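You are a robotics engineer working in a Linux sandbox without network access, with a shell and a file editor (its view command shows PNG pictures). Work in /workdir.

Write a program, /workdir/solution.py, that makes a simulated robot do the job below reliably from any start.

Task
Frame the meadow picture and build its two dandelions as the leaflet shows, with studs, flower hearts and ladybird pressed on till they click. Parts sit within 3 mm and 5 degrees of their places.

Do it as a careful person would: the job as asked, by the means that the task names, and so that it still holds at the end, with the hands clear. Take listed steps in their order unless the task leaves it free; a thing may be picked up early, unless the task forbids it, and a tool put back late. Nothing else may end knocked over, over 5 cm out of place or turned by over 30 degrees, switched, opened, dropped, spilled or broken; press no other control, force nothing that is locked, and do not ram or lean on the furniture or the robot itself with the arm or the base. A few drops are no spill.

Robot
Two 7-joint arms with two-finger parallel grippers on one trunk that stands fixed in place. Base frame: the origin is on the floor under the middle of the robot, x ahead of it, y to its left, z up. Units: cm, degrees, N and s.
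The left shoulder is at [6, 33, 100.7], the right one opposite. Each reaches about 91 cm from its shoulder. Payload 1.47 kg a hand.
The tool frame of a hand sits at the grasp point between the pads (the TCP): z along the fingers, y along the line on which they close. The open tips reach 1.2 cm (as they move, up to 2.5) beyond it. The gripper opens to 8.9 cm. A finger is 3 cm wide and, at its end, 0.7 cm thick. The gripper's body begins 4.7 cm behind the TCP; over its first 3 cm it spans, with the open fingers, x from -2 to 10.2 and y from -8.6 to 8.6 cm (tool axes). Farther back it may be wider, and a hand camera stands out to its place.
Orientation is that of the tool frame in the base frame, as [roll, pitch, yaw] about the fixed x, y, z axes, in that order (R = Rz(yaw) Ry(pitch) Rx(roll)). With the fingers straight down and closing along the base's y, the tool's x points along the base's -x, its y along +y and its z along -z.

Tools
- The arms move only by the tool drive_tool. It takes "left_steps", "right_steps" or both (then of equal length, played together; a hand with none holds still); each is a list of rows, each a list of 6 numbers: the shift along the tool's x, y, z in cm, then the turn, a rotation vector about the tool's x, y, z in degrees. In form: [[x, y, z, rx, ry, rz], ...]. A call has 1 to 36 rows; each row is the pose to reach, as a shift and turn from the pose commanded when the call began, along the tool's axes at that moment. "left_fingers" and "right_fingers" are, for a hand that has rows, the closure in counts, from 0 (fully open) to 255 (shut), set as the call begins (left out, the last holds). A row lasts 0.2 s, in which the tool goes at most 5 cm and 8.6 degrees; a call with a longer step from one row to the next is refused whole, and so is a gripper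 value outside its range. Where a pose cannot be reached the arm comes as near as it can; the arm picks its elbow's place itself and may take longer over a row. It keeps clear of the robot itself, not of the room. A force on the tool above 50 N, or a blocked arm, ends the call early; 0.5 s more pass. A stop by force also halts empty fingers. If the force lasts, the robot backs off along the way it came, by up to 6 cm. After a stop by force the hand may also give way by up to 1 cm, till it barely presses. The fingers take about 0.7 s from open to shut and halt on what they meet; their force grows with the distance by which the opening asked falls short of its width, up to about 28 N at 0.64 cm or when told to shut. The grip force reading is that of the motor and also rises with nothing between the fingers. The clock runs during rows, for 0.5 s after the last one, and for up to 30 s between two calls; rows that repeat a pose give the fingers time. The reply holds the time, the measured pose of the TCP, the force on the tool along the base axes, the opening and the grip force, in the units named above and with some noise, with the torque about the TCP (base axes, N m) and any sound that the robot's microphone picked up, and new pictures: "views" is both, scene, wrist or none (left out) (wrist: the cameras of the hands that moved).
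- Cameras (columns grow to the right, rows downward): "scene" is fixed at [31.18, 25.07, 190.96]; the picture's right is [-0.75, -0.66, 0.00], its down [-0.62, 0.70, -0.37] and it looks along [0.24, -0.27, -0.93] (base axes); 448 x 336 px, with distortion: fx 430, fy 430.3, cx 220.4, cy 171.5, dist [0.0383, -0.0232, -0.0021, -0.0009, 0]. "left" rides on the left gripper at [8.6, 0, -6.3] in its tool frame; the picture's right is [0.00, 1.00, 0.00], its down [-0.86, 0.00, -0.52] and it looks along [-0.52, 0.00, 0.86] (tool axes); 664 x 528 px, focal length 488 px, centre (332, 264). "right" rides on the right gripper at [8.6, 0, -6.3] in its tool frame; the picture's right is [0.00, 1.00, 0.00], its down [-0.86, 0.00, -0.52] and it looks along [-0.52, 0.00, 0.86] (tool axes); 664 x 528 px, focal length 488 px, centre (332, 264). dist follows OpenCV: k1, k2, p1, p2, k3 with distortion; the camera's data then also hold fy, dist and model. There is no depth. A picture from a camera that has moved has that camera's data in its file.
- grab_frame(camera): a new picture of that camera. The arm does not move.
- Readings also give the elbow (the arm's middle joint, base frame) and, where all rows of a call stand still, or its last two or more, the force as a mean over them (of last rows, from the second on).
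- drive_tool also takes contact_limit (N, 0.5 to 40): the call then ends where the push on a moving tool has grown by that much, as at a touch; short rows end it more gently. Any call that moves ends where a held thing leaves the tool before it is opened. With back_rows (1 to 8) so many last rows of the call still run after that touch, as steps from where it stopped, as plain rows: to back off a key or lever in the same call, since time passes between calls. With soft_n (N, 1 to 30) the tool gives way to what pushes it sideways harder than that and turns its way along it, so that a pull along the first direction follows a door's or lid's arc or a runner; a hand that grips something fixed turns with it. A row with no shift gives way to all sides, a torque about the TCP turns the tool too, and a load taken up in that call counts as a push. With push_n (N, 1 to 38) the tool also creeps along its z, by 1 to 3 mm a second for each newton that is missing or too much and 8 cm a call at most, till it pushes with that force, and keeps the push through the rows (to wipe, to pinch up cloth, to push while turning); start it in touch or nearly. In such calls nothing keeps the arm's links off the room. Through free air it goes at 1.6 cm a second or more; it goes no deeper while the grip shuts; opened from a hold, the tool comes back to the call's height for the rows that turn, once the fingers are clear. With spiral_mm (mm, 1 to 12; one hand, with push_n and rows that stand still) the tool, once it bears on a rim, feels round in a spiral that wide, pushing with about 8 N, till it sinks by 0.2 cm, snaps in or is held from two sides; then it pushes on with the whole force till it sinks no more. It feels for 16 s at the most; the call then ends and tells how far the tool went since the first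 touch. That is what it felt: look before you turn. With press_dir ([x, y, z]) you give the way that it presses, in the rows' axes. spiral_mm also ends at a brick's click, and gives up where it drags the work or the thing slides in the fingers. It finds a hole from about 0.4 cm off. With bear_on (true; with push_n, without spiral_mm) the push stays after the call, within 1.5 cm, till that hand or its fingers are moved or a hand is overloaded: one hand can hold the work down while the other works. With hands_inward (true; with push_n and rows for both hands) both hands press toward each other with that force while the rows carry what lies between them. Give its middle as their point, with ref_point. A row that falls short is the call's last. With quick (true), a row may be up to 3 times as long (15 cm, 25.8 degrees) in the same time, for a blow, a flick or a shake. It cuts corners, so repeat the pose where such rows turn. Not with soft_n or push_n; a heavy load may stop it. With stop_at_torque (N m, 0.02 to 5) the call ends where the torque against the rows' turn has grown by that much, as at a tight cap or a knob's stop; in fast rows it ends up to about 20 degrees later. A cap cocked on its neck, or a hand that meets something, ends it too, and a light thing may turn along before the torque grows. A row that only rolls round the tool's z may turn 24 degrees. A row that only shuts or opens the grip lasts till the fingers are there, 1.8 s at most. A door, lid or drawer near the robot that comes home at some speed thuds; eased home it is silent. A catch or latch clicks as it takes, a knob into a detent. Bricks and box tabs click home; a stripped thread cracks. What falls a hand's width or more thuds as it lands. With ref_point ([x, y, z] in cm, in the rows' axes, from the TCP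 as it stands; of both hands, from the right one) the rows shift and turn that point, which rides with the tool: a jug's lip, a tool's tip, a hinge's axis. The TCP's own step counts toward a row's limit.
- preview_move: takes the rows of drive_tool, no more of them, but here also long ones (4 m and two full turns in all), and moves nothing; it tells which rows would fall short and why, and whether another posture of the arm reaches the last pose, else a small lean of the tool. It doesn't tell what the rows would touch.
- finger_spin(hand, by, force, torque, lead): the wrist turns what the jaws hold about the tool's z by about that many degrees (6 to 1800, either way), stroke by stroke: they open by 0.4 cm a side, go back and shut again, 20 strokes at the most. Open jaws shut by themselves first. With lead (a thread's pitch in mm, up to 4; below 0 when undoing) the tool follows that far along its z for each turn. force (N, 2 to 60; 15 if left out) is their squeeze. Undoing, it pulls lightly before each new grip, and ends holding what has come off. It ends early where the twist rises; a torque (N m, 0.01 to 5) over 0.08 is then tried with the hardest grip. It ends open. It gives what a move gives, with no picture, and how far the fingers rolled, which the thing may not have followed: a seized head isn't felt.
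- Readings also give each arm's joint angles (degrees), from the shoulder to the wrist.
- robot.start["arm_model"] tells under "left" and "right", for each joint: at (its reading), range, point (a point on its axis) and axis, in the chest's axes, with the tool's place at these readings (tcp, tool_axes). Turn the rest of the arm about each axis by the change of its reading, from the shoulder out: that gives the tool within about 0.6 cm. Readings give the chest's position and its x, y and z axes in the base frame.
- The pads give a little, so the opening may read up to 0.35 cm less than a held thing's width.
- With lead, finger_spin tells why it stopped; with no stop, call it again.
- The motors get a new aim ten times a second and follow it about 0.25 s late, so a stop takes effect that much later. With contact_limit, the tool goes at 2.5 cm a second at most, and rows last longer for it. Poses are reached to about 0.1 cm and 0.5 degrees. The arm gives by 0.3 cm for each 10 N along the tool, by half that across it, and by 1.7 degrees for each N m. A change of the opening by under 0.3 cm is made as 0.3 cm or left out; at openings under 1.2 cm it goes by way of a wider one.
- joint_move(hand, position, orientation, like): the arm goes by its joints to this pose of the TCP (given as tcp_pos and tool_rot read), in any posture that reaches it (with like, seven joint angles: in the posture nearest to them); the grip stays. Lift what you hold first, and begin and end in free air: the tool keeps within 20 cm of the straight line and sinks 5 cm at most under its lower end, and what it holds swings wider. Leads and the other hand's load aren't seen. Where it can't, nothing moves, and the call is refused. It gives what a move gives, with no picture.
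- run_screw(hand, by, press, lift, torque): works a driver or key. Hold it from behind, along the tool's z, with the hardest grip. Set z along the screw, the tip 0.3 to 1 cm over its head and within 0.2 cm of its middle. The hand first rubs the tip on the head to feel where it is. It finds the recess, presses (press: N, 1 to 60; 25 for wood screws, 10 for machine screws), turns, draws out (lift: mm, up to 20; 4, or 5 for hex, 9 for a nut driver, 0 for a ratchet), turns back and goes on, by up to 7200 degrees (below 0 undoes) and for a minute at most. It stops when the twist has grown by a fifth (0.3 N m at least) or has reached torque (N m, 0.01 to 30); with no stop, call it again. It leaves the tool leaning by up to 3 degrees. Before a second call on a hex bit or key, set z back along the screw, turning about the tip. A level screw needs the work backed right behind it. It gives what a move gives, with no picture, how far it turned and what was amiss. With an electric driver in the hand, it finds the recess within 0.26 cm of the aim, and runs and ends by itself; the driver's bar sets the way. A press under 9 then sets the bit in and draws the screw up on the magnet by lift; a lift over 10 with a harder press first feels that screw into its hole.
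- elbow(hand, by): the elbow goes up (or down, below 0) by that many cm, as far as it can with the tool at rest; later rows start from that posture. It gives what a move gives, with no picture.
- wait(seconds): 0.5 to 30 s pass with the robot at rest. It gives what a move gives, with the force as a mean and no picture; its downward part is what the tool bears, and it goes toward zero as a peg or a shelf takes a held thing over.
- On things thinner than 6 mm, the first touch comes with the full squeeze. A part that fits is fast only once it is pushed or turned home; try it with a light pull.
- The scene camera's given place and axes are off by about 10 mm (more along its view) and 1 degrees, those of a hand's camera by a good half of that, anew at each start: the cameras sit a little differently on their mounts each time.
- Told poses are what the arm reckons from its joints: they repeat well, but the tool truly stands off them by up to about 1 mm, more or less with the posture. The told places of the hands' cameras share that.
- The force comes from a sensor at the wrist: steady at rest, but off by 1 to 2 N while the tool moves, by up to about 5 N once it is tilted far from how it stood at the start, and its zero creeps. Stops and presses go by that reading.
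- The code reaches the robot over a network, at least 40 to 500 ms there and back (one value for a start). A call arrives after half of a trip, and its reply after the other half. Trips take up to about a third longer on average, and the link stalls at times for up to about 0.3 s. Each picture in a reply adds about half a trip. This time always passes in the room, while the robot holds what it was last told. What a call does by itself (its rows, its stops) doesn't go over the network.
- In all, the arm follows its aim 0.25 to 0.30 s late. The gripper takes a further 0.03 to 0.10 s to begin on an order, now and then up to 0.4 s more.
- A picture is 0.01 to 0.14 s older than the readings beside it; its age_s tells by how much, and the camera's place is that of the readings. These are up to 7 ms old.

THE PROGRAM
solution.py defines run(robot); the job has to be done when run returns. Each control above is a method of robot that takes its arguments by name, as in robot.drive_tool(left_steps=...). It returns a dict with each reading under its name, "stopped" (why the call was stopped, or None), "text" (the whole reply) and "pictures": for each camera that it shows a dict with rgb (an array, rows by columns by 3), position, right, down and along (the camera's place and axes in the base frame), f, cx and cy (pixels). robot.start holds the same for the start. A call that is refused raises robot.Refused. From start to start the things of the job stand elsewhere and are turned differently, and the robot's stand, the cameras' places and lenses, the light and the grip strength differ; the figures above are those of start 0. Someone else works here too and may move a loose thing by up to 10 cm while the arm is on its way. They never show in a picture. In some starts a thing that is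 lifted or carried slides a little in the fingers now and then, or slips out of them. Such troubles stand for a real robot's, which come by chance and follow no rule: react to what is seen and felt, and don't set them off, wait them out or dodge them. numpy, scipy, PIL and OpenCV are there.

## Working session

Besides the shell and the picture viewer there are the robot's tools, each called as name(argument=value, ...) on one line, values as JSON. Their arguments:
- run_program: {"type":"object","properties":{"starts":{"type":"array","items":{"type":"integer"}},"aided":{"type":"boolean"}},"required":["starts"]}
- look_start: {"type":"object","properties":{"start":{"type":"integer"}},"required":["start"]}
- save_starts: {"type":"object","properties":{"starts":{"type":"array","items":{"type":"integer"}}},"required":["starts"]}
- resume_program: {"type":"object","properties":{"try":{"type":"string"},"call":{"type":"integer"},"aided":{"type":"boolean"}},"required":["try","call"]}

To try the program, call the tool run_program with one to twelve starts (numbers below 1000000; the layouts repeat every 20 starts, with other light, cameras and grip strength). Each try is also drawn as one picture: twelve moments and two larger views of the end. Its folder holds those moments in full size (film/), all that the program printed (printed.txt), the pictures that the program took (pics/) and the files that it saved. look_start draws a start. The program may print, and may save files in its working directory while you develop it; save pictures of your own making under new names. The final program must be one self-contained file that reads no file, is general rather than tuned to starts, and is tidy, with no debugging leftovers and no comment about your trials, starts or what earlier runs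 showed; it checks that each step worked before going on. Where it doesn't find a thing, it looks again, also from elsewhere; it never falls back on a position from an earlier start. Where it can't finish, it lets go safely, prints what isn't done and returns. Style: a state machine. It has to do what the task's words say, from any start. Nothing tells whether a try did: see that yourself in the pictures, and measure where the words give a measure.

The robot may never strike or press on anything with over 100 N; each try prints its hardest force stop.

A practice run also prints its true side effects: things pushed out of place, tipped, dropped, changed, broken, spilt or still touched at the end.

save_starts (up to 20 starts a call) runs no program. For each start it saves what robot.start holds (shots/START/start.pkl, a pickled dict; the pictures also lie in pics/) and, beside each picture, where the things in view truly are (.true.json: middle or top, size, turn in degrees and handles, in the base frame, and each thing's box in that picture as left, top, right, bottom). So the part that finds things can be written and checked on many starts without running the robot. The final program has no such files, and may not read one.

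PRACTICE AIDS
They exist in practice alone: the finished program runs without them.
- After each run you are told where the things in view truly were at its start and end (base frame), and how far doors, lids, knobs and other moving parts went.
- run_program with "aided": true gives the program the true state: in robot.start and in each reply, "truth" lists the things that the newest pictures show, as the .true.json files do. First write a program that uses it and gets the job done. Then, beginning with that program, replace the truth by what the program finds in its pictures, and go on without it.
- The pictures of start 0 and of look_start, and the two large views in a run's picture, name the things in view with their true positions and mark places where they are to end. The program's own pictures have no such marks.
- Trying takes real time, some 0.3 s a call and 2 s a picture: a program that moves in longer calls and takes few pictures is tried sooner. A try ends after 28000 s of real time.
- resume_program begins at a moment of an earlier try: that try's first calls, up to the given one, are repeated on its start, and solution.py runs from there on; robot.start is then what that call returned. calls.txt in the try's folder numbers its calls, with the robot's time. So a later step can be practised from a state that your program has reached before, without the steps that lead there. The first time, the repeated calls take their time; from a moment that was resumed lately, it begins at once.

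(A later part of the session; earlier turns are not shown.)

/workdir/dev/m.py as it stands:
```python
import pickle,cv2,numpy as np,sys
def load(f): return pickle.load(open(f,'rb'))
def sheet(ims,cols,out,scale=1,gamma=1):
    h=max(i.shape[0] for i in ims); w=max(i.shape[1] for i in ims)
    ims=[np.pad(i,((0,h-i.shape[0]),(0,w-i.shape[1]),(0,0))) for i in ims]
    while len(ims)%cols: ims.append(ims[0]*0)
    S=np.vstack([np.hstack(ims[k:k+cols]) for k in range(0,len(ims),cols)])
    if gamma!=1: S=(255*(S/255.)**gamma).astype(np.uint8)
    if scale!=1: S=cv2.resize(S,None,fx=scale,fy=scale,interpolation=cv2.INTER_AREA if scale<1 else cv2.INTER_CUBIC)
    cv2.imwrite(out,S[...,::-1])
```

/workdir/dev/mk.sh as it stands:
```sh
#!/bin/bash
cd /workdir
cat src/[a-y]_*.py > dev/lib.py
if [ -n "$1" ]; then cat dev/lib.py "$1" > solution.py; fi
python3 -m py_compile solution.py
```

```bash
cd /workdir && wc -l src/* dev/*.py dev/mk.sh && cat src/a_geometry.py src/b_kit.py
```

```text
   142 src/a_geometry.py
    99 src/b_kit.py
   372 src/c_view.py
   156 src/d_hand.py
    20 dev/b1.py
    30 dev/base.py
    68 dev/core0.py
    71 dev/fitgeo.py
    52 dev/geo.py
    42 dev/jm.py
    31 dev/ld.py
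   769 dev/lib.py
    10 dev/m.py
    39 dev/model_run.py
    10 dev/sh1.py
    44 dev/survey_run.py
     9 dev/t1.py
    14 dev/t2.py
    22 dev/t3.py
    14 dev/t4.py
    12 dev/t5.py
    38 dev/t6.py
    21 dev/t7.py
    25 dev/t8.py
    17 dev/touch.py
    14 dev/tri.py
     5 dev/mk.sh
  2146 total
"""Frame the meadow picture and build its two dandelions (units: cm, degrees, N).

Each hand calibrates its camera on the picture board and maps the table. Then every
part is found, picked, measured in the fingers together with its peg, set on and checked.
"""
from dataclasses import dataclass, field
from functools import cached_property
from itertools import product

import cv2
import numpy as np
from numpy.linalg import inv, norm
from scipy.ndimage import gaussian_filter1d
from scipy.spatial import ConvexHull
from scipy.spatial.transform import Rotation


# ---------------------------------------------------------------- geometry

X, Y, Z = np.eye(3)
FINGERS_DOWN = np.diag([-1.0, 1.0, -1.0, 1.0])


def frame(place=(0, 0, 0), turn=(0, 0, 0)):
    """A pose from a place and a rotation vector."""
    pose = np.eye(4)
    pose[:3, :3] = Rotation.from_rotvec(turn, degrees=True).as_matrix()
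    pose[:3, 3] = place
    return pose


def flat(place, yaw=0.0):
    return frame(place, Z * yaw)


def apply(pose, points):
    return np.asarray(points, float) @ pose[:3, :3].T + pose[:3, 3]


def at(pose):
    return pose[:3, 3]


def shifted(pose, by):
    return frame(by) @ pose


def placed(pose, place):
    return shifted(pose, np.asarray(place) - at(pose))


def turn_of(pose):
    return Rotation.from_matrix(pose[:3, :3]).as_rotvec(degrees=True)


def bearing(vector):
    return np.degrees(np.arctan2(vector[1], vector[0]))


def wrap(angle, period=360.0):
    return (angle + period / 2) % period - period / 2


def lean_of(pose):
    """The shortest turn that takes the vertical to the pose's z axis."""
    axis = np.cross(Z, pose[:3, 2])
    angle = np.degrees(np.arctan2(norm(axis), pose[2, 2]))
    return angle * (axis / norm(axis) if norm(axis) > 1e-9 else Y)


def yaw_of(pose):
    return bearing((frame(turn=-lean_of(pose)) @ pose)[:2, 0])


def tool_pose(place, yaw, lean=(0, 0, 0)):
    """Fingers down, the camera looking toward yaw; then the whole hand leant."""
    return frame(place, lean) @ flat((0, 0, 0), yaw) @ FINGERS_DOWN


def circle(radius, z, middle=(0, 0), corners=32):
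    angle = np.linspace(0, 2 * np.pi, corners + 1)
    return np.c_[middle[0] + radius * np.cos(angle), middle[1] + radius * np.sin(angle),
                 np.full(corners + 1, z)]


class Solid:
    """A convex body that knows its outline and what it hides."""

    def __init__(self, points):
        self.points = points = np.asarray(points, float)
        hull = ConvexHull(points)
        self.planes = np.unique(hull.equations.round(4), axis=0)
        self.middle = (points.min(0) + points.max(0)) / 2
        self.radius = norm(points - self.middle, axis=1).max()
        face, corner = np.divmod(np.arange(hull.simplices.size), 3)
        other = hull.neighbors[face, corner]
        bend = np.sum(hull.equations[face, :3] * hull.equations[other, :3], axis=1)
        keep = (face < other) & (bend < 1 - 1e-6)
        face, corner, other = face[keep], corner[keep], other[keep]
        self.ends = np.stack([points[hull.simplices[face, (corner + k) % 3]] for k in (1, 2)], 1)
        self.faces = np.stack([hull.equations[face], hull.equations[other]], 1)
        self.sharp = bend[keep] < 0.1

    def edges(self, eye):
        front = self.faces @ np.r_[eye, 1] > 0
        return self.ends[(front[:, 0] != front[:, 1]) | (self.sharp & front[:, 0])]

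    def hides(self, points, eye, grow):
        ray = eye - points
        ray /= norm(ray, axis=1)[:, None]
        near = norm(np.cross(self.middle - points, ray), axis=1) < self.radius + 2 * abs(grow)
        height = points[near] @ self.planes[:, :3].T + self.planes[:, 3] - grow
        rate = ray[near] @ self.planes[:, :3].T + 1e-12
        enters = np.where(rate < 0, -height / rate, -np.inf).max(1, initial=0.05)
        leaves = np.where(rate > 0, -height / rate, np.inf).min(1, initial=np.inf)
        near[near] = enters < leaves
        return near


def box(x, y, z):
    return Solid(list(product(x, y, z)))


def turned(profile, middle=(0, 0), corners=32):
    return Solid(np.vstack([circle(r, z, middle, corners)[:-1] for r, z in profile]))


@dataclass
class Shape:
    """Solids, and marks: lines drawn on their upper side."""
    solids: list
    marks: list = field(default_factory=list)
    outlined: bool = True

    def edges(self, eye):
        found = [solid.edges(eye) for solid in self.solids if self.outlined]
        found += [np.stack([m[:-1], m[1:]], 1) for m in self.marks if eye[2] > m[0, 2]]
        return np.vstack(found) if found else np.zeros((0, 2, 3))

    def cover(self, pose, grow=-0.01):
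        return [(solid, pose, grow) for solid in self.solids]



# ---------------------------------------------------------------- the kit

SLAB_TOP, PANEL_TOP, LAYER, PEG_STUB, HOLE = 1.2, 1.7, 0.9, 0.85, 0.368
FRAME_TOP = SLAB_TOP + 2 * LAYER
CORNERS = [(-8.7, -11.7), (8.7, -11.7), (-8.7, 11.7), (8.7, 11.7)]
LEFT_FLOWER, RIGHT_FLOWER, LADYBIRD_PEG = (2.2, 5.2), (3.0, -3.0), (-3.6, -7.0)


def peg(middle, foot, seat):
    top = seat + PEG_STUB
    return turned([(0.29, foot), (0.29, top - 0.13), (0.2, top)], middle, 16)


PEGS = Shape([peg(LADYBIRD_PEG, PANEL_TOP, PANEL_TOP)]
             + [peg(m, SLAB_TOP, FRAME_TOP) for m in CORNERS]
             + [peg(m, PANEL_TOP, PANEL_TOP + 3 * LAYER) for m in (LEFT_FLOWER, RIGHT_FLOWER)])
BOARD = Shape([box((-9.97, 9.97), (-12.97, 12.97), (0, SLAB_TOP)),
               box((-7.18, 7.18), (-10.18, 10.18), (SLAB_TOP, PANEL_TOP))] + PEGS.solids)


@dataclass(eq=False)
class Kind:
    """A kind of part. Its origin is the middle of its underside, its x along its length."""
    name: str
    shape: Shape
    tint: tuple          # its colour against the table's, as View.tints gives it
    width: float
    height: float
    length: float
    period: float        # the turn after which it is alike again; 0 if it is round
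    clicks: bool = False

    @property
    def is_rail(self):
        return self.length > self.width


def rail(name, length, tongue):
    hole, top = length / 2 - 1.3, 2 * LAYER
    body = hole - 1.32
    solids = [box((-body, body), (-1.29, 1.29), (0, top))]
    solids += [box((s * body, s * length / 2), (-1.29, 1.29), tongue) for s in (1, -1)]
    marks = [circle(HOLE, tongue[1], (s * hole, 0)) for s in (1, -1)]
    return Kind(name, Shape(solids, marks), (0.58, 0.58, -0.62), 2.6, top, length, 180)


def ring(name, width, tint):
    body = turned([(width / 2, 0), (width / 2, 0.55), (0.8, LAYER)])
    return Kind(name, Shape([body], [circle(HOLE, LAYER)], False), tint, width, LAYER, width, 0)


def cap(name, width, wall, height, tint, period=0):
    arc = np.radians(np.arange(0, 90, 14.5))
    dome = zip(width / 2 * np.cos(arc), wall + (height - wall) * np.sin(arc))
    body = turned([(width / 2 - 0.08, 0), (width / 2, 0.08), *dome])
    return Kind(name, Shape([body]), tint, width, height, width, period, clicks=True)


LONG_RAIL = rail("long rail", 26, (0, LAYER))
SHORT_RAIL = rail("short rail", 20, (LAYER, 2 * LAYER))
CALYX = ring("calyx", 5.5, (-0.13, 0.27, -0.19))
YELLOW_RING = ring("yellow wide ring", 4.7, (0.32, 0.2, 0.22))
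WHITE_RING = ring("white wide ring", 4.7, (0.21, 0.98, 0.37))
ORANGE_RING = ring("orange small ring", 3.3, (0.57, 0.27, 0.0))
GREY_RING = ring("grey small ring", 3.3, (0.22, 0.98, 0.0))
STUD = cap("stud", 1.9, 0.92, 1.4, (0.49, 0.17, -0.2))
YELLOW_HEART = cap("yellow heart", 2.0, 1.03, 1.47, (0.33, 0.16, 0.15))
BROWN_HEART = cap("brown heart", 2.0, 1.03, 1.47, (0.55, 0.47, -0.72))
LADYBIRD = cap("ladybird", 2.2, 1.0, 1.57, (1.25, 0.65, -1.0), 360)


@dataclass(eq=False)
class Step:
    """A part's seat on the board, as the leaflet shows it."""
    kind: Kind
    seat: np.ndarray
    where: str


def flower_steps(layer, left, right):
    z = PANEL_TOP + layer * LAYER
    return [Step(left, flat((*LEFT_FLOWER, z)), "left flower"),
            Step(right, flat((*RIGHT_FLOWER, z)), "right flower")]


LEAFLET = ([Step(LONG_RAIL, flat((-8.7, 0, SLAB_TOP), 90), "near side"),
            Step(LONG_RAIL, flat((8.7, 0, SLAB_TOP), 90), "far side"),
            Step(SHORT_RAIL, flat((0, -11.7, SLAB_TOP)), "right side"),
            Step(SHORT_RAIL, flat((0, 11.7, SLAB_TOP)), "left side")]
           + [Step(STUD, flat((*corner, FRAME_TOP)), where + " corner") for corner, where
              in zip(CORNERS, ("near right", "far right", "near left", "far left"))]
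           + flower_steps(0, CALYX, CALYX)
           + flower_steps(1, YELLOW_RING, WHITE_RING)
           + flower_steps(2, ORANGE_RING, GREY_RING)
           + flower_steps(3, YELLOW_HEART, BROWN_HEART)
           + [Step(LADYBIRD, flat((*LADYBIRD_PEG, PANEL_TOP), -90), "meadow")])
KINDS = list(dict.fromkeys(step.kind for step in LEAFLET))
```

```bash
cd /workdir && cat src/c_view.py
```

```text
# ---------------------------------------------------------------- pictures

class View:
    """A hand camera's picture, with the poses of camera and tool."""

    def __init__(self, hand, picture):
        self.hand, self.width = hand, hand.width
        self.rgb = np.asarray(picture["rgb"], np.uint8)
        self.size = np.array(self.rgb.shape[1::-1])
        self.focal, self.centre = picture["f"], np.array([picture["cx"], picture["cy"]])
        self.told = camera_pose(picture)
        self.tool = self.told @ inv(hand.mount)

    @property
    def pose(self):
        return self.told @ self.hand.camera_error

    def project(self, points):
        seen = apply(inv(self.pose), points)
        return seen[..., :2] / np.maximum(seen[..., 2:], 0.1) * self.focal + self.centre

    def inside(self, pixels, border=4):
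        return ((pixels > border) & (pixels < self.size - 1 - border)).all(-1)

    @cached_property
    def smooth(self):
        return cv2.GaussianBlur(self.rgb.astype(np.float32), None, 1.0)

    def tints(self, table_colour):
        """The colours against those of the table nearby, and where the table is bare."""
        logs = np.log(self.smooth + 8)
        base = np.log(table_colour + 8)
        for _ in range(2):
            red, blue, light = np.moveaxis(tint(logs - base), -1, 0)
            dark = np.clip(-light, 0, 1)
            bare = ((red > -0.3) & (red < 0.1 + 0.08 * dark) & (light > -1.3)
                    & (blue > 0.85 - 0.35 * dark) & (blue < 1.3))
            sums = np.dstack([logs * bare[..., None], bare]).astype(np.float32)[::4, ::4]
            sums = cv2.GaussianBlur(sums, None, 12) + 0.02 * sums.mean((0, 1)) + 1e-9
            sums = cv2.resize(sums, tuple(self.size))
            local = sums[..., :3] / sums[..., 3:]
            base = np.median(logs[bare], axis=0) if bare.any() else base
        return tint(logs - local), bare

    def fingers(self):
        return finger_shape(self.width).cover(self.tool, 0.12 + self.hand.doubt)

    def shows(self, points, cover):
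        """Which points are in the picture and behind neither the fingers nor the cover."""
        seen = self.inside(self.project(points))
        for solid, pose, grow in self.fingers() + cover:
            back = inv(pose)
            seen[seen] = ~solid.hides(apply(back, points[seen]), apply(back, at(self.pose)), grow)
        return seen

    def contour(self, shape, pose, cover, count=500):
        """Points on the visible edges of a shape, and the edges' normals in the picture."""
        ends = apply(pose, shape.edges(apply(inv(pose), at(self.pose))))
        ends = ends[(apply(inv(self.pose), ends)[..., 2] > 1).any(1)]
        along = np.diff(self.project(ends), axis=1)[:, 0]
        length = np.clip(norm(along, axis=1), 1e-6, 1200)
        run = np.r_[0, np.cumsum(length)]
        spacing = np.clip(run[-1] / count, 1.5, 6)
        stops = np.arange(spacing / 2, run[-1], spacing)
        edge = np.searchsorted(run, stops) - 1
        share = ((stops - run[edge]) / length[edge])[:, None]
        points = ends[edge, 0] * (1 - share) + ends[edge, 1] * share
        step = ends[edge, 1] - ends[edge, 0]
        along = self.project(points + 1e-3 * step) - self.project(points)
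        normals = along[:, ::-1] * (-1, 1) / (norm(along, axis=1)[:, None] + 1e-12)
        seen = self.shows(points, shape.cover(pose) + cover)
        return points[seen], normals[seen]

    def flow(self, points, twists, origin):
        """How the points' pixels move for one unit of each twist (shift, turn) about origin."""
        spin = np.radians(twists[:, 3:])
        moves = twists[:, None, :3] + np.cross(spin[:, None], points - origin)
        return (self.project(points + 1e-3 * moves) - self.project(points)) * 1e3

    def edge_field(self, blur):
        """The structure tensor of the colour gradient, relative to the local brightness."""
        image = cv2.GaussianBlur(self.rgb.astype(np.float32), None, blur)
        level = cv2.GaussianBlur(image, None, 4) + 14
        dv, du = [g * blur / level for g in np.gradient(image, axis=(0, 1))]
        return np.stack([du * du, du * dv, dv * dv], -1).sum(2)

    def nearest_edges(self, pixels, normals, reach):
        """The offset along each normal to the likeliest edge, and whether there is one."""
        if not len(pixels):
            return np.zeros(0), np.zeros(0, bool)
        offsets = np.arange(-reach - 3, reach + 3.01, 0.5)
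        line = pixels[:, None] + offsets[:, None] * normals[:, None]
        aside = (normals[:, ::-1] * (1, -1))[:, None]
        profile = np.mean([sample(self.rgb, line + k * aside) for k in (-1.5, 0, 1.5)], axis=0)
        slope = 2 * gaussian_filter1d(profile, 1.8, axis=1, order=1)
        strength = norm(slope / (profile.mean(1, keepdims=True) + 14), axis=2)
        before, here, after = strength[:, 5:-7], strength[:, 6:-6], strength[:, 7:-5]
        peak = (here >= before) & (here > after) & (here > 0.025)
        best = (peak * np.sqrt(here) * np.exp(-(offsets[6:-6] / reach) ** 2)).argmax(1)
        before, here, after, peak = (a[np.arange(len(best)), best]
                                     for a in (before, here, after, peak))
        between = 0.25 * (before - after) / np.minimum(before - 2 * here + after, -1e-9)
        return np.where(peak, offsets[6:-6][best] + between, 0), peak


def sample(image, pixels):
    return cv2.remap(image.astype(np.float32), pixels.astype(np.float32), None, cv2.INTER_LINEAR,
                     borderMode=cv2.BORDER_REPLICATE)


def tint(logs):
    """Redness, blueness and lightness from the logarithm of a ratio of colours."""
    red, green, blue = np.moveaxis(logs, -1, 0)
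    return np.stack([red - green, np.exp(blue - green), green], -1)


def likeness(tints, kind):
    spread = (0.08 + 0.15 * abs(kind.tint[0]), 0.22, 0.38)
    return np.exp(-0.5 * np.sum(((tints - kind.tint) / spread) ** 2, axis=-1))


def camera_pose(picture):
    axes = np.c_[picture["right"], picture["down"], picture["along"]]
    return frame(picture["position"], Rotation.from_matrix(axes).as_rotvec(degrees=True))


def freedoms(shifts=(), turns=()):
    """Twists, each as long as the doubt along it."""
    return np.array([np.r_[s, 0, 0, 0] for s in shifts] + [np.r_[0, 0, 0, t] for t in turns])


def twisted(pose, twist, origin):
    return frame(origin + twist[:3], twist[3:]) @ frame(-origin) @ pose


def search(view, shape, pose, free, cover):
    """Coarse fit: the pose within the freedoms whose contour lies best on the picture's edges."""
    points, normals = view.contour(shape, pose, cover)
    if len(points) < 8:
        return pose
    every = len(points) // 300 + 1
    points, (nu, nv) = points[::every], normals[::every].T
    pixels, flow = view.project(points), view.flow(points, free, at(pose))
    chance = np.random.default_rng(0)
    parents = np.zeros((1, len(free)))
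    for spread, blur, count in ((1.1, 3, 2500), (0.35, 3, 1200), (0.15, 1.5, 1200), (0.05, 1.5, 600)):
        tensor = view.edge_field(blur)
        trials = np.vstack([parents, parents[chance.integers(len(parents), size=count)]
                            + spread * chance.normal(size=(count, len(free)))])
        u, v = np.moveaxis(np.rint(pixels + np.tensordot(trials, flow, 1)).astype(int)
                           .clip(0, view.size - 1), -1, 0)
        uu, uv, vv = np.moveaxis(tensor[v, u], -1, 0)
        across = np.maximum(uu * nu * nu + 2 * uv * nu * nv + vv * nv * nv, 0)
        strength = np.maximum(np.sqrt(across) - np.sqrt(np.maximum(uu + vv - across, 0)), 0)
        score = (strength / (strength + 0.08)).mean(1) - 0.004 * (trials ** 2).sum(1)
        parents = trials[np.argsort(-score)[:12]]
    return twisted(pose, parents[0] @ free, at(pose))


def edge_rows(view, shape, pose, cover, reach):
    """The contour's points, normals, offsets to the picture's edges and robust weights."""
    points, normals = view.contour(shape, pose, cover)
    offsets, found = view.nearest_edges(view.project(points), normals, reach)
    return points, normals, offsets, found / (1 + (2.5 * offsets / reach) ** 2) ** 2


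def refine(view, shape, pose, free, cover, reaches=(5, 3, 2, 2), expected=None):
    """Fine fit. Gives the pose and the share of its contour that lies on edges."""
    expected = pose if expected is None else expected
    origin = at(expected)
    change = pose @ inv(expected)
    amounts = np.r_[apply(change, origin) - origin, turn_of(change)] @ np.linalg.pinv(free)
    for reach in reaches:
        points, normals, offsets, weights = edge_rows(view, shape, pose, cover, reach)
        if len(points) < 8:
            return pose, 0.0
        rates = np.sum(view.flow(points, free, at(pose)) * normals, axis=2)
        weights = weights * 8 / np.sqrt(len(points)) / reach ** 2 * 4
        amounts += np.linalg.solve(rates * weights @ rates.T + np.eye(len(free)),
                                   rates @ (weights * offsets) - amounts)
        pose = twisted(expected, amounts @ free, origin)
    return pose, float(np.mean((weights > 0) & (np.abs(offsets) < 1.3)))


def fit(view, shape, pose, free, cover, reaches=(5, 3, 2, 2)):
    return refine(view, shape, search(view, shape, pose, free, cover), free, cover, reaches, pose)


def calibrate(hand, views, board, table_known):
    """Fits the hand camera's mounting and the board's pose to all views at once."""
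    ways = freedoms([X, Y, Z * (0.001 if table_known else 3)], [Z])
    doubt = np.array([0.6, 0.6, 1.3, 0.7, 0.7, 0.7])
    loose = freedoms([X * 0.9, Y * 0.9, Z * 0.9], [Z * 0.7])
    matches = [refine(v, BOARD, search(v, BOARD, board, loose, []), freedoms(np.eye(3), np.eye(3)),
                      [], (6, 4, 3, 2)) for v in views]
    good = [(v, inv(v.pose) @ pose) for v, (pose, support) in zip(views, matches) if support > 0.55]
    sights = []
    for view, seen in good:
        pose = view.pose @ seen
        points, normals, offsets, weights = edge_rows(view, BOARD, pose, [], 2)
        sights.append((view, apply(inv(pose), points), normals,
                       np.sum(view.project(points) * normals, axis=1) + offsets, weights))
    for _ in range(6):
        error = np.r_[at(hand.camera_error), turn_of(hand.camera_error)]
        stiffness = np.r_[1 / doubt ** 2, np.ones(4)]
        matrix, vector = np.diag(stiffness), -stiffness * np.r_[error, np.zeros(4)]
        for view, points, normals, lines, weights in sights:
            points = apply(board, points)
            axes = view.pose[:3, :3].T
            flow = np.vstack([-view.flow(points, freedoms(axes, axes), at(view.pose)),
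                              view.flow(points, ways, at(board))])
            rates = np.sum(flow * normals, axis=2)
            matrix += rates * weights @ rates.T
            vector += rates @ (weights * (lines - np.sum(view.project(points) * normals, axis=1)))
        step = np.linalg.solve(matrix, vector)
        hand.camera_error = hand.camera_error @ frame(step[:3], step[3:6])
        board = twisted(board, step[6:] @ ways, at(board))
    misses = [np.average(np.abs(lines - np.sum(view.project(apply(board, points)) * normals, 1)),
                         weights=weights) for view, points, normals, lines, weights in sights]
    return board, misses


# ---------------------------------------------------------------- maps

class Grid:
    """The table's plane as an array: rows along x, columns along y."""
    CORNER, SPAN = np.array([14.0, -85.0]), (100, 160)

    def __init__(self, per_cm):
        self.per_cm = per_cm
        self.shape = tuple(int(s * per_cm) for s in self.SPAN)
        self.xy = self.place(np.moveaxis(np.indices(self.shape), 0, -1))

    def place(self, cells):
        return self.CORNER + np.asarray(cells) / self.per_cm

    def cells(self, points):
        cells = np.rint((np.asarray(points)[..., :2] - self.CORNER) * self.per_cm).astype(int)
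        return cells.clip(0, np.array(self.shape) - 1)

    def read(self, array, points):
        cells = self.cells(points)
        return array[cells[..., 0], cells[..., 1]]

    def stamp(self, points):
        """The cells under the points' convex hull."""
        mask = np.zeros(self.shape, np.uint8)
        outline = cv2.convexHull(np.ascontiguousarray(self.cells(points)[:, ::-1], np.int32))
        return cv2.fillConvexPoly(mask, outline, 1) > 0

    def disc(self, radius, size=0):
        reach = int(np.ceil(max(radius, size) * self.per_cm))
        return np.hypot(*np.indices((2 * reach + 1,) * 2) - reach) <= radius * self.per_cm + 0.1

    def oblong(self, half, yaw, size):
        reach = int(size * self.per_cm)
        x, y = (np.indices((2 * reach + 1,) * 2) - reach) / self.per_cm
        c, s = np.cos(np.radians(yaw)), np.sin(np.radians(yaw))
        return (np.abs(x * c + y * s) <= half[0]) & (np.abs(y * c - x * s) <= half[1])

    def morph(self, array, operation, radius):
        return cv2.morphologyEx(array.astype(np.float32), operation,
                                self.disc(radius).astype(np.uint8)).astype(array.dtype)

    def from_above(self, view, z, cover=()):
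        """The pixel of each cell on the level z, and whether the view shows it."""
        pixels = view.project(np.dstack([self.xy, np.full(self.shape, z)]))
        clear = np.ones(view.rgb.shape[:2], np.uint8)
        for things, margin in ((view.fingers(), 4 + 50 * view.hand.doubt), (cover, 2)):
            for solid, pose, _ in things:
                outline = view.project(apply(pose, solid.points)).clip(-5000, 5000)
                cv2.fillConvexPoly(clear, cv2.convexHull(outline.astype(np.int32)), 0)
            clear = cv2.erode(clear, np.ones((3, 3)), iterations=int(margin))
        return pixels, view.inside(pixels, 2) & (sample(clear, pixels) > 0.5)


COARSE, FINE = Grid(2), Grid(4)


def mean_under(values, seen, kernel, least):
    """The mean of the seen values under a kernel, NaN where too little of it is seen."""
    kernel = kernel.astype(np.float32) / kernel.sum()
    total, share = np.moveaxis(cv2.filter2D(np.dstack([values * seen, seen]).astype(np.float32), -1,
                                            kernel, borderType=cv2.BORDER_CONSTANT), -1, 0)
    return np.where(share > least, total / np.maximum(share, least), np.nan)


def find_board(view, levels):
    """The bare board's pose by its warm-coloured border, checked on its edges; or None."""
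    best = (0.2, None)
    for z in levels:
        pixels, seen = COARSE.from_above(view, z + PANEL_TOP)
        if seen.sum() < 1000:
            continue
        colours = sample(view.smooth, pixels)
        warmth = (colours[..., 0] - colours[..., 2]) / np.median(colours[seen][:, 1])
        for yaw in range(-30, 31, 5):
            outer, edge, window, core = (COARSE.oblong((10 + d, 13 + d), yaw, 19)
                                         for d in (1.6, 0, -2.7, -4.3))
            score = np.nan_to_num(mean_under(warmth, seen, edge & ~window, 0.7) - np.maximum(
                mean_under(warmth, seen, outer & ~edge, 0.5),
                mean_under(warmth, seen, window & ~core, 0.7)))
            cell = np.unravel_index(score.argmax(), score.shape)
            if score[cell] > best[0]:
                best = (score[cell], flat(np.r_[COARSE.place(cell), z], yaw))
    if best[1] is None:
        return None
    free = freedoms([X * 0.6, Y * 0.6, (at(best[1]) - at(view.pose)) * 0.05], [Z * 2.5])
    pose = fit(view, BOARD, best[1], free, [])[0]
    pose, support = refine(view, BOARD, pose, np.vstack([free, freedoms(turns=[X, Y])]), [])
    return flat(at(pose), yaw_of(pose)) if support > 0.6 else None


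@dataclass(eq=False)
class Part:
    kind: Kind
    pose: np.ndarray
    score: float = 1.0

    def cover(self, grow=0.03):
        return self.kind.shape.cover(self.pose, grow)

    def distance(self, place):
        """How far a place lies outside the part, seen from above."""
        x, y, _ = apply(inv(self.pose), np.r_[place[:2], at(self.pose)[2]])
        straight = (self.kind.length - self.kind.width) / 2
        return np.hypot(max(abs(x) - straight, 0), y) - self.kind.width / 2


def spot_round_parts(view, tints, z, cover):
    """Patches of each round kind's colour and size."""
    pixels, seen = FINE.from_above(view, z + 0.75, cover)
    tints = sample(tints, pixels)
    for kind in (k for k in KINDS if not k.is_rail):
        like, radius = likeness(tints, kind), kind.width / 2
        around = FINE.disc(radius + 1.1) & ~FINE.disc(radius + 0.45, radius + 1.1)
        score = np.nan_to_num(mean_under(like, seen, FINE.disc(0.85 * radius), 0.9)
                              - mean_under(like, seen, around, 0.6))
        peaks = (score > 0.25) & (score == FINE.morph(score, cv2.MORPH_DILATE, 1.2))
        for cell in np.argwhere(peaks):
            yield Part(kind, flat(np.r_[FINE.place(cell), z]), score[tuple(cell)])


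def spot_rails(view, tints, z, cover):
    """Oblong patches of the rails' colour and size."""
    pixels, seen = FINE.from_above(view, z + 1.6, cover)
    brown = seen & (likeness(sample(tints, pixels), LONG_RAIL) > 0.15)
    brown = FINE.morph(FINE.morph(brown, cv2.MORPH_CLOSE, 0.3), cv2.MORPH_OPEN, 0.6)
    count, labels = cv2.connectedComponents(brown.astype(np.uint8))
    for label in range(1, count):
        middle, sides, angle = cv2.minAreaRect(FINE.xy[labels == label].astype(np.float32))
        for kind in (LONG_RAIL, SHORT_RAIL):
            if abs(max(sides) - kind.length) < 2.2 and min(sides) < 5.5:
                yield Part(kind, flat(np.r_[middle, z], angle + 90 * (sides[1] > sides[0])))


def ways_on_table(kind, doubt):
    return freedoms([X * doubt, Y * doubt], [Z * 5 * doubt] if kind.is_rail else [])


def find_parts(view, tints, z, cover):
    """The parts lying on the level z: spotted by colour, then fitted and checked on their edges."""
    found = []
    spotted = [*spot_rails(view, tints, z, cover), *spot_round_parts(view, tints, z, cover)]
    for part in sorted(spotted, key=lambda p: -p.score):
        if all(other.distance(at(part.pose)) > 0.3 for other in found):
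            free = ways_on_table(part.kind, 0.5 if part.kind.is_rail else 0.25)
            part.pose, part.support = fit(view, part.kind.shape, part.pose, free, cover)
            if part.support > 0.6:
                found.append(part)
    return found
```

```bash
cd /workdir && cat src/d_hand.py dev/mk.sh dev/ld.py dev/model_run.py
```

```text
# ---------------------------------------------------------------- hands

FULL_OPENING, ARM_LENGTH, HAND_LENGTH, WRIST_OFFSET = 8.9, 62.4, 24.65, 7.6


class Trouble(Exception):
    """A step did not go as it should."""


class Stopped(Trouble):
    """The robot ended a move early."""


def tip_reach(width):
    """How far the fingertips stand beyond the TCP at this opening."""
    return np.sqrt(5.5 ** 2 - (width / 2 - 0.893) ** 2) - 3.004


def finger_boxes(width):
    """Pad, bracket and knuckle of both fingers as ranges along the tool's x, y and z."""
    tip = tip_reach(width)
    sizes = ((1.5, 0, 0.72, 0, 4.0), (0.95, 0.72, 1.45, 0.65, 4.0), (1.6, 0, 4.2, 3.8, 8.0))
    return [((-x, x), (side * (width / 2 + y0), side * (width / 2 + y1)), (tip - z1, tip - z0))
            for x, y0, y1, z0, z1 in sizes for side in (1, -1)]


def finger_shape(width):
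    return Shape([box(*ranges) for ranges in finger_boxes(width)])


class Hand:
    """One arm with its gripper and camera."""

    def __init__(self, robot, name):
        self.robot, self.name = robot, name
        self.side = 1 if name == "left" else -1
        self.model = robot.start["arm_model"][name]
        self.chest = np.array(robot.start["chest position"])
        self.shoulder = self.chest + self.model["point"][0]
        self.read(robot.start)
        self.aim = self.pose
        self.mount = inv(self.pose) @ camera_pose(robot.start["pictures"][name])
        self.camera_error = np.eye(4)
        self.doubt = 0.5

    def read(self, reply):
        turn = Rotation.from_euler("xyz", reply[self.name + "_tool_rot"], degrees=True)
        self.pose = frame(reply[self.name + "_tcp_pos"], turn.as_rotvec(degrees=True))
        self.width = reply[self.name + "_width"]
        self.force = np.array(reply[self.name + "_ft_force"])
        self.joints = np.array(reply[self.name + "_joint angles"])

    def outward(self, place):
        return bearing(np.asarray(place)[:2] - self.shoulder[:2])

    def wind(self, pose):
        """The hand's yaw from the outward direction; the last joint can't pass 0 or 360."""
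        return (yaw_of(pose @ FINGERS_DOWN) - self.outward(at(pose))) % 360

    def spare(self, pose):
        """By how many cm the pose is within reach; negative if it is not."""
        if not 16 <= self.wind(pose) <= 344:
            return -100.0
        arm = at(pose) - HAND_LENGTH * pose[:3, 2] - self.shoulder
        along = arm @ pose[:3, 2]
        stretch = np.hypot(along, norm(arm - along * pose[:3, 2]) - WRIST_OFFSET)
        return min(ARM_LENGTH - stretch, stretch - 20)

    def kinematics(self, joints):
        """The tool's pose at these joint angles, and its rates of change with them."""
        model, pose, screws = self.model, frame(self.chest), []
        for point, axis, angle in zip(model["point"], model["axis"], joints - model["at"]):
            screws.append((apply(pose, point), pose[:3, :3] @ axis))
            pose = pose @ frame(point, np.multiply(axis, angle)) @ frame(np.negative(point))
        axes = Rotation.from_matrix(np.transpose(model["tool_axes"]))
        pose = pose @ frame(model["tcp"], axes.as_rotvec(degrees=True))
        return pose, np.array([np.r_[np.radians(np.cross(axis, at(pose) - point)), axis]
                               for point, axis in screws]).T

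    def posture(self, pose):
        """Joint angles for the pose with the elbow up, neither swung in nor out."""
        joints = np.array([-self.side * self.outward(at(pose)), 15, 0, 95, 0, 60,
                           self.side * (self.wind(pose) - 180)])
        for _ in range(8):
            reached, rates = self.kinematics(joints)
            rates[:, 2] = 0
            miss = np.r_[at(pose) - at(reached), turn_of(pose @ inv(reached))]
            step = np.linalg.solve(rates.T @ rates + 1e-3 * np.eye(7), rates.T @ miss)
            joints += step / max(1, np.abs(step).max() / 25)
        return joints

    def between(self, start, goal, step, turn_step):
        """Poses on the straight way to the goal, turning the way that the last joint can."""
        ends = np.array([np.r_[at(p), self.wind(p) + self.outward(at(p)), lean_of(p @ FINGERS_DOWN)]
                         for p in (start, goal)])
        change = ends[1] - ends[0]
        turn = abs(change[3]) + norm(change[4:])
        count = int(np.ceil(max(norm(change[:3]) / step, turn / turn_step, 1e-3)))
        states = ends[0] + np.outer(np.arange(1, count + 1) / count, change)
        return [tool_pose(state[:3], state[3], state[4:]) for state in states]

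    def note(self, reply, goal):
        self.read(reply)
        astray = reply["stopped"] or norm(at(self.pose) - at(goal)) > 0.8
        self.aim = self.pose if astray else goal
        return reply

    def swing(self, goal):
        """Goes through free air by the joints, so that the elbow stays up."""
        for pose in self.between(self.aim, goal, 20, 400):
            angles = Rotation.from_matrix(pose[:3, :3]).as_euler("xyz", degrees=True)
            reply = self.note(self.robot.joint_move(
                hand=self.name, position=at(pose).tolist(), orientation=angles.tolist(),
                like=self.posture(pose).tolist()), pose)
            if reply["stopped"]:
                raise Stopped(reply["stopped"])

    def drive(self, poses, opening=None, **options):
        """One call of drive_tool through these poses."""
        steps = [inv(self.aim) @ pose for pose in poses]
        options[self.name + "_steps"] = [np.r_[at(s), turn_of(s)].round(4).tolist() for s in steps]
        if opening is not None:
            counts = np.clip(round(255 * (1 - opening / FULL_OPENING)), 0, 255)
            options[self.name + "_fingers"] = int(counts)
        return self.note(self.robot.drive_tool(**options), poses[-1])

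    def move(self, goal, opening=None, step=2.5):
        """Goes straight to a goal nearby."""
        reply = self.drive(self.between(self.aim, goal, step, 7), opening)
        if reply["stopped"]:
            raise Stopped(reply["stopped"])

    def feel(self, goal, limit, step=0.4, **options):
        """Goes straight toward the goal; tells whether it met something on the way."""
        step = max(step, norm(at(goal) - at(self.aim)) / 30)
        reply = self.drive(self.between(self.aim, goal, step, 4), contact_limit=limit, **options)
        return bool(reply["stopped"])

    def grip(self, opening):
        self.drive([self.aim] * 3, opening)

    def look(self):
        return View(self, self.robot.grab_frame(camera=self.name)["pictures"][self.name])

    def viewpoint(self, target, distance, wind):
        """A reachable pose from which the camera looks at the target, or None."""
        outward = self.outward(target)
        axis = flat((0, 0, 0), outward)[:3, 1]
        for lean in range(0, 50, 5):
            pose = tool_pose((0, 0, 0), outward + wind, -lean * axis)
            sight = apply(pose @ self.mount, np.array([0, -0.06, 1]) * distance)
            pose = shifted(pose, target - sight)
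            if self.spare(pose) > 0.5:
                return pose
        return None
#!/bin/bash
cd /workdir
cat src/[a-y]_*.py > dev/lib.py
if [ -n "$1" ]; then cat dev/lib.py "$1" > solution.py; fi
python3 -m py_compile solution.py
import sys; sys.path.insert(0,'/workdir/dev')
from lib import *; import pickle,time,glob,json
from m import sheet,load
np.set_printoptions(suppress=True,linewidth=200)
class FH:
    def __init__(s,r): s.mount=r['mount']; s.camera_error=r['err'].copy(); s.doubt=0; s.width=8.9
def mkview(h,d):
    h.width=d['width']; T=d['told']
    return View(h,dict(rgb=d['rgb'],f=d['f'],cx=332,cy=264,position=at(T),right=T[:3,0],down=T[:3,1],along=T[:3,2]))
def loadrec(path):
    rec=load(path); out={}
    for n in ('right','left'):
        h=FH(rec[n]); h.name=n; out[n]=(h,[mkview(h,d) for d in rec[n]['views']],rec[n]['board'])
    return out
def draw(v,items,scale=1,gamma=0.8,cover=[]):
    im=(255*(v.rgb/255.)**gamma).astype(np.uint8)
    if scale!=1: im=cv2.resize(im,None,fx=scale,fy=scale,interpolation=cv2.INTER_CUBIC)
    for shape,pose in items:
        p,n=v.contour(shape,pose,cover,900)
        for u in (v.project(p)+.5)*scale-.5: cv2.circle(im,tuple(np.rint(u*16).astype(int)),8,(255,0,255),-1,cv2.LINE_AA,4)
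    return im

def scatter(rows,out='v/s1.png'):
    im=np.full((900,1800,3),230,np.uint8)
    f=[lambda a,b,l:(int(100+(a+.2)*380),int(150-b*280)),lambda a,b,l:(int(1000+(a+.2)*380),int(350-l*330))]
    for k in (0,1):
        for a in np.arange(-.25,1.9,.25): p=f[k](a,0,0); cv2.line(im,(p[0],0),(p[0],900),(190,190,190)); cv2.putText(im,'%.2f'%a,(p[0],890),0,.4,(0,0,0))
        for y in np.arange(-2.5,1.1,.25): p=f[k](-.4,y,y); cv2.line(im,(k*900,p[1]),(k*900+900,p[1]),(190,190,190)); cv2.putText(im,'%.2f'%y,(k*900,p[1]),0,.4,(0,0,0))
        for n,a,b,l,c in rows:
            p=f[k](a,b,l); cv2.circle(im,p,7,tuple(int(x) for x in c),-1); cv2.putText(im,n,(p[0]-4,p[1]+4),0,.4,(0,0,0) if sum(c)>250 else (255,255,255))
    cv2.imwrite(out,im[...,::-1])

import pickle,time
def run(robot):
    H=[Hand(robot,'right'),Hand(robot,'left')]
    truth={}
    def park(h):
        wind=np.clip(h.wind(h.aim),20,340)
        p=np.array([32,h.side*33,104.]); h.swing(tool_pose(p,h.outward(p)+wind))
    def dump(v): return dict(rgb=v.rgb,told=v.told,width=v.width,f=v.focal)
    rec={}
    park(H[1]); h=H[0]
    h.swing(h.viewpoint(np.r_[62,-5,76.],50,330)); board=find_board(h.look(),np.arange(64,85,2.5))
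    parts={'right':[('long',(41.5,-12.1-9)),('short',(60.7-7,-32.2-1.4)),('stud',(52.5,-39.2)),('lady',(46,-34.3))],
           'left':[('calyx',(51.4,13.8)),('wide',(65.5,24.6)),('small',(45.2,23.9)),('grey',(47.8,4.1)),('heart',(35.8,-5.4))]}
    for h in H:
        views=[]
        winds=[330,255,180,90] if h.side<0 else [30,105,180,270]
        for w,d,dist in zip(winds,((0,0),(-7,0),(-3,-7*h.side),(0,7*h.side)),(40,36,42,34)):
            T=h.viewpoint(at(board)+np.r_[d,0],dist,w)
            h.swing(T); views.append(h.look())
        b,miss=calibrate(h,views,board,False); print('cal',at(b).round(2),round(yaw_of(b),2),np.round(miss,2),at(h.camera_error).round(2),turn_of(h.camera_error).round(2))
        spot=apply(b,[-3,1,PANEL_TOP])
        T=tool_pose(spot+Z*(tip_reach(0)+1.8),h.outward(spot)+winds[-1])
        h.swing(shifted(T,Z*6)); h.move(T,opening=0); m=h.feel(shifted(T,-Z*3.6),2,0.15); z=at(h.pose)[2]-tip_reach(0); print('touch',m,z,h.force,h.spare(T))
        h.table=z-PANEL_TOP
        h.move(shifted(T,Z*8)); h.grip(8.9)
        dz=h.table-at(b)[2]
        h.camera_error=inv(views[0].told)@shifted(views[0].pose,Z*dz)
        b,miss=calibrate(h,views,placed(b,np.r_[at(b)[:2],h.table]),True); print('cal',at(b).round(2),round(yaw_of(b),2),np.round(miss,2),at(h.camera_error).round(2),turn_of(h.camera_error).round(2))
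        h.doubt=0; board=b; close={}
        for name,xy in parts[h.name]:
            close[name]=[]
            for w,ahead,up in zip(winds if len(close)%2 else winds[::-1],(0,6,0,6),(6,8,6,12)):
                p=np.r_[xy,74+2.4+up]; T=tool_pose(p,h.outward(p)+w); T=T@frame((-ahead,0,0))
                if h.spare(T)<0: continue
                h.swing(T); close[name].append(dump(h.look()))
        park(h)
        rec[h.name]=dict(err=h.camera_error,mount=h.mount,table=h.table,board=b,views=[dump(v) for v in views],close=close)
    pickle.dump(rec,open('rec.pkl','wb'))
```

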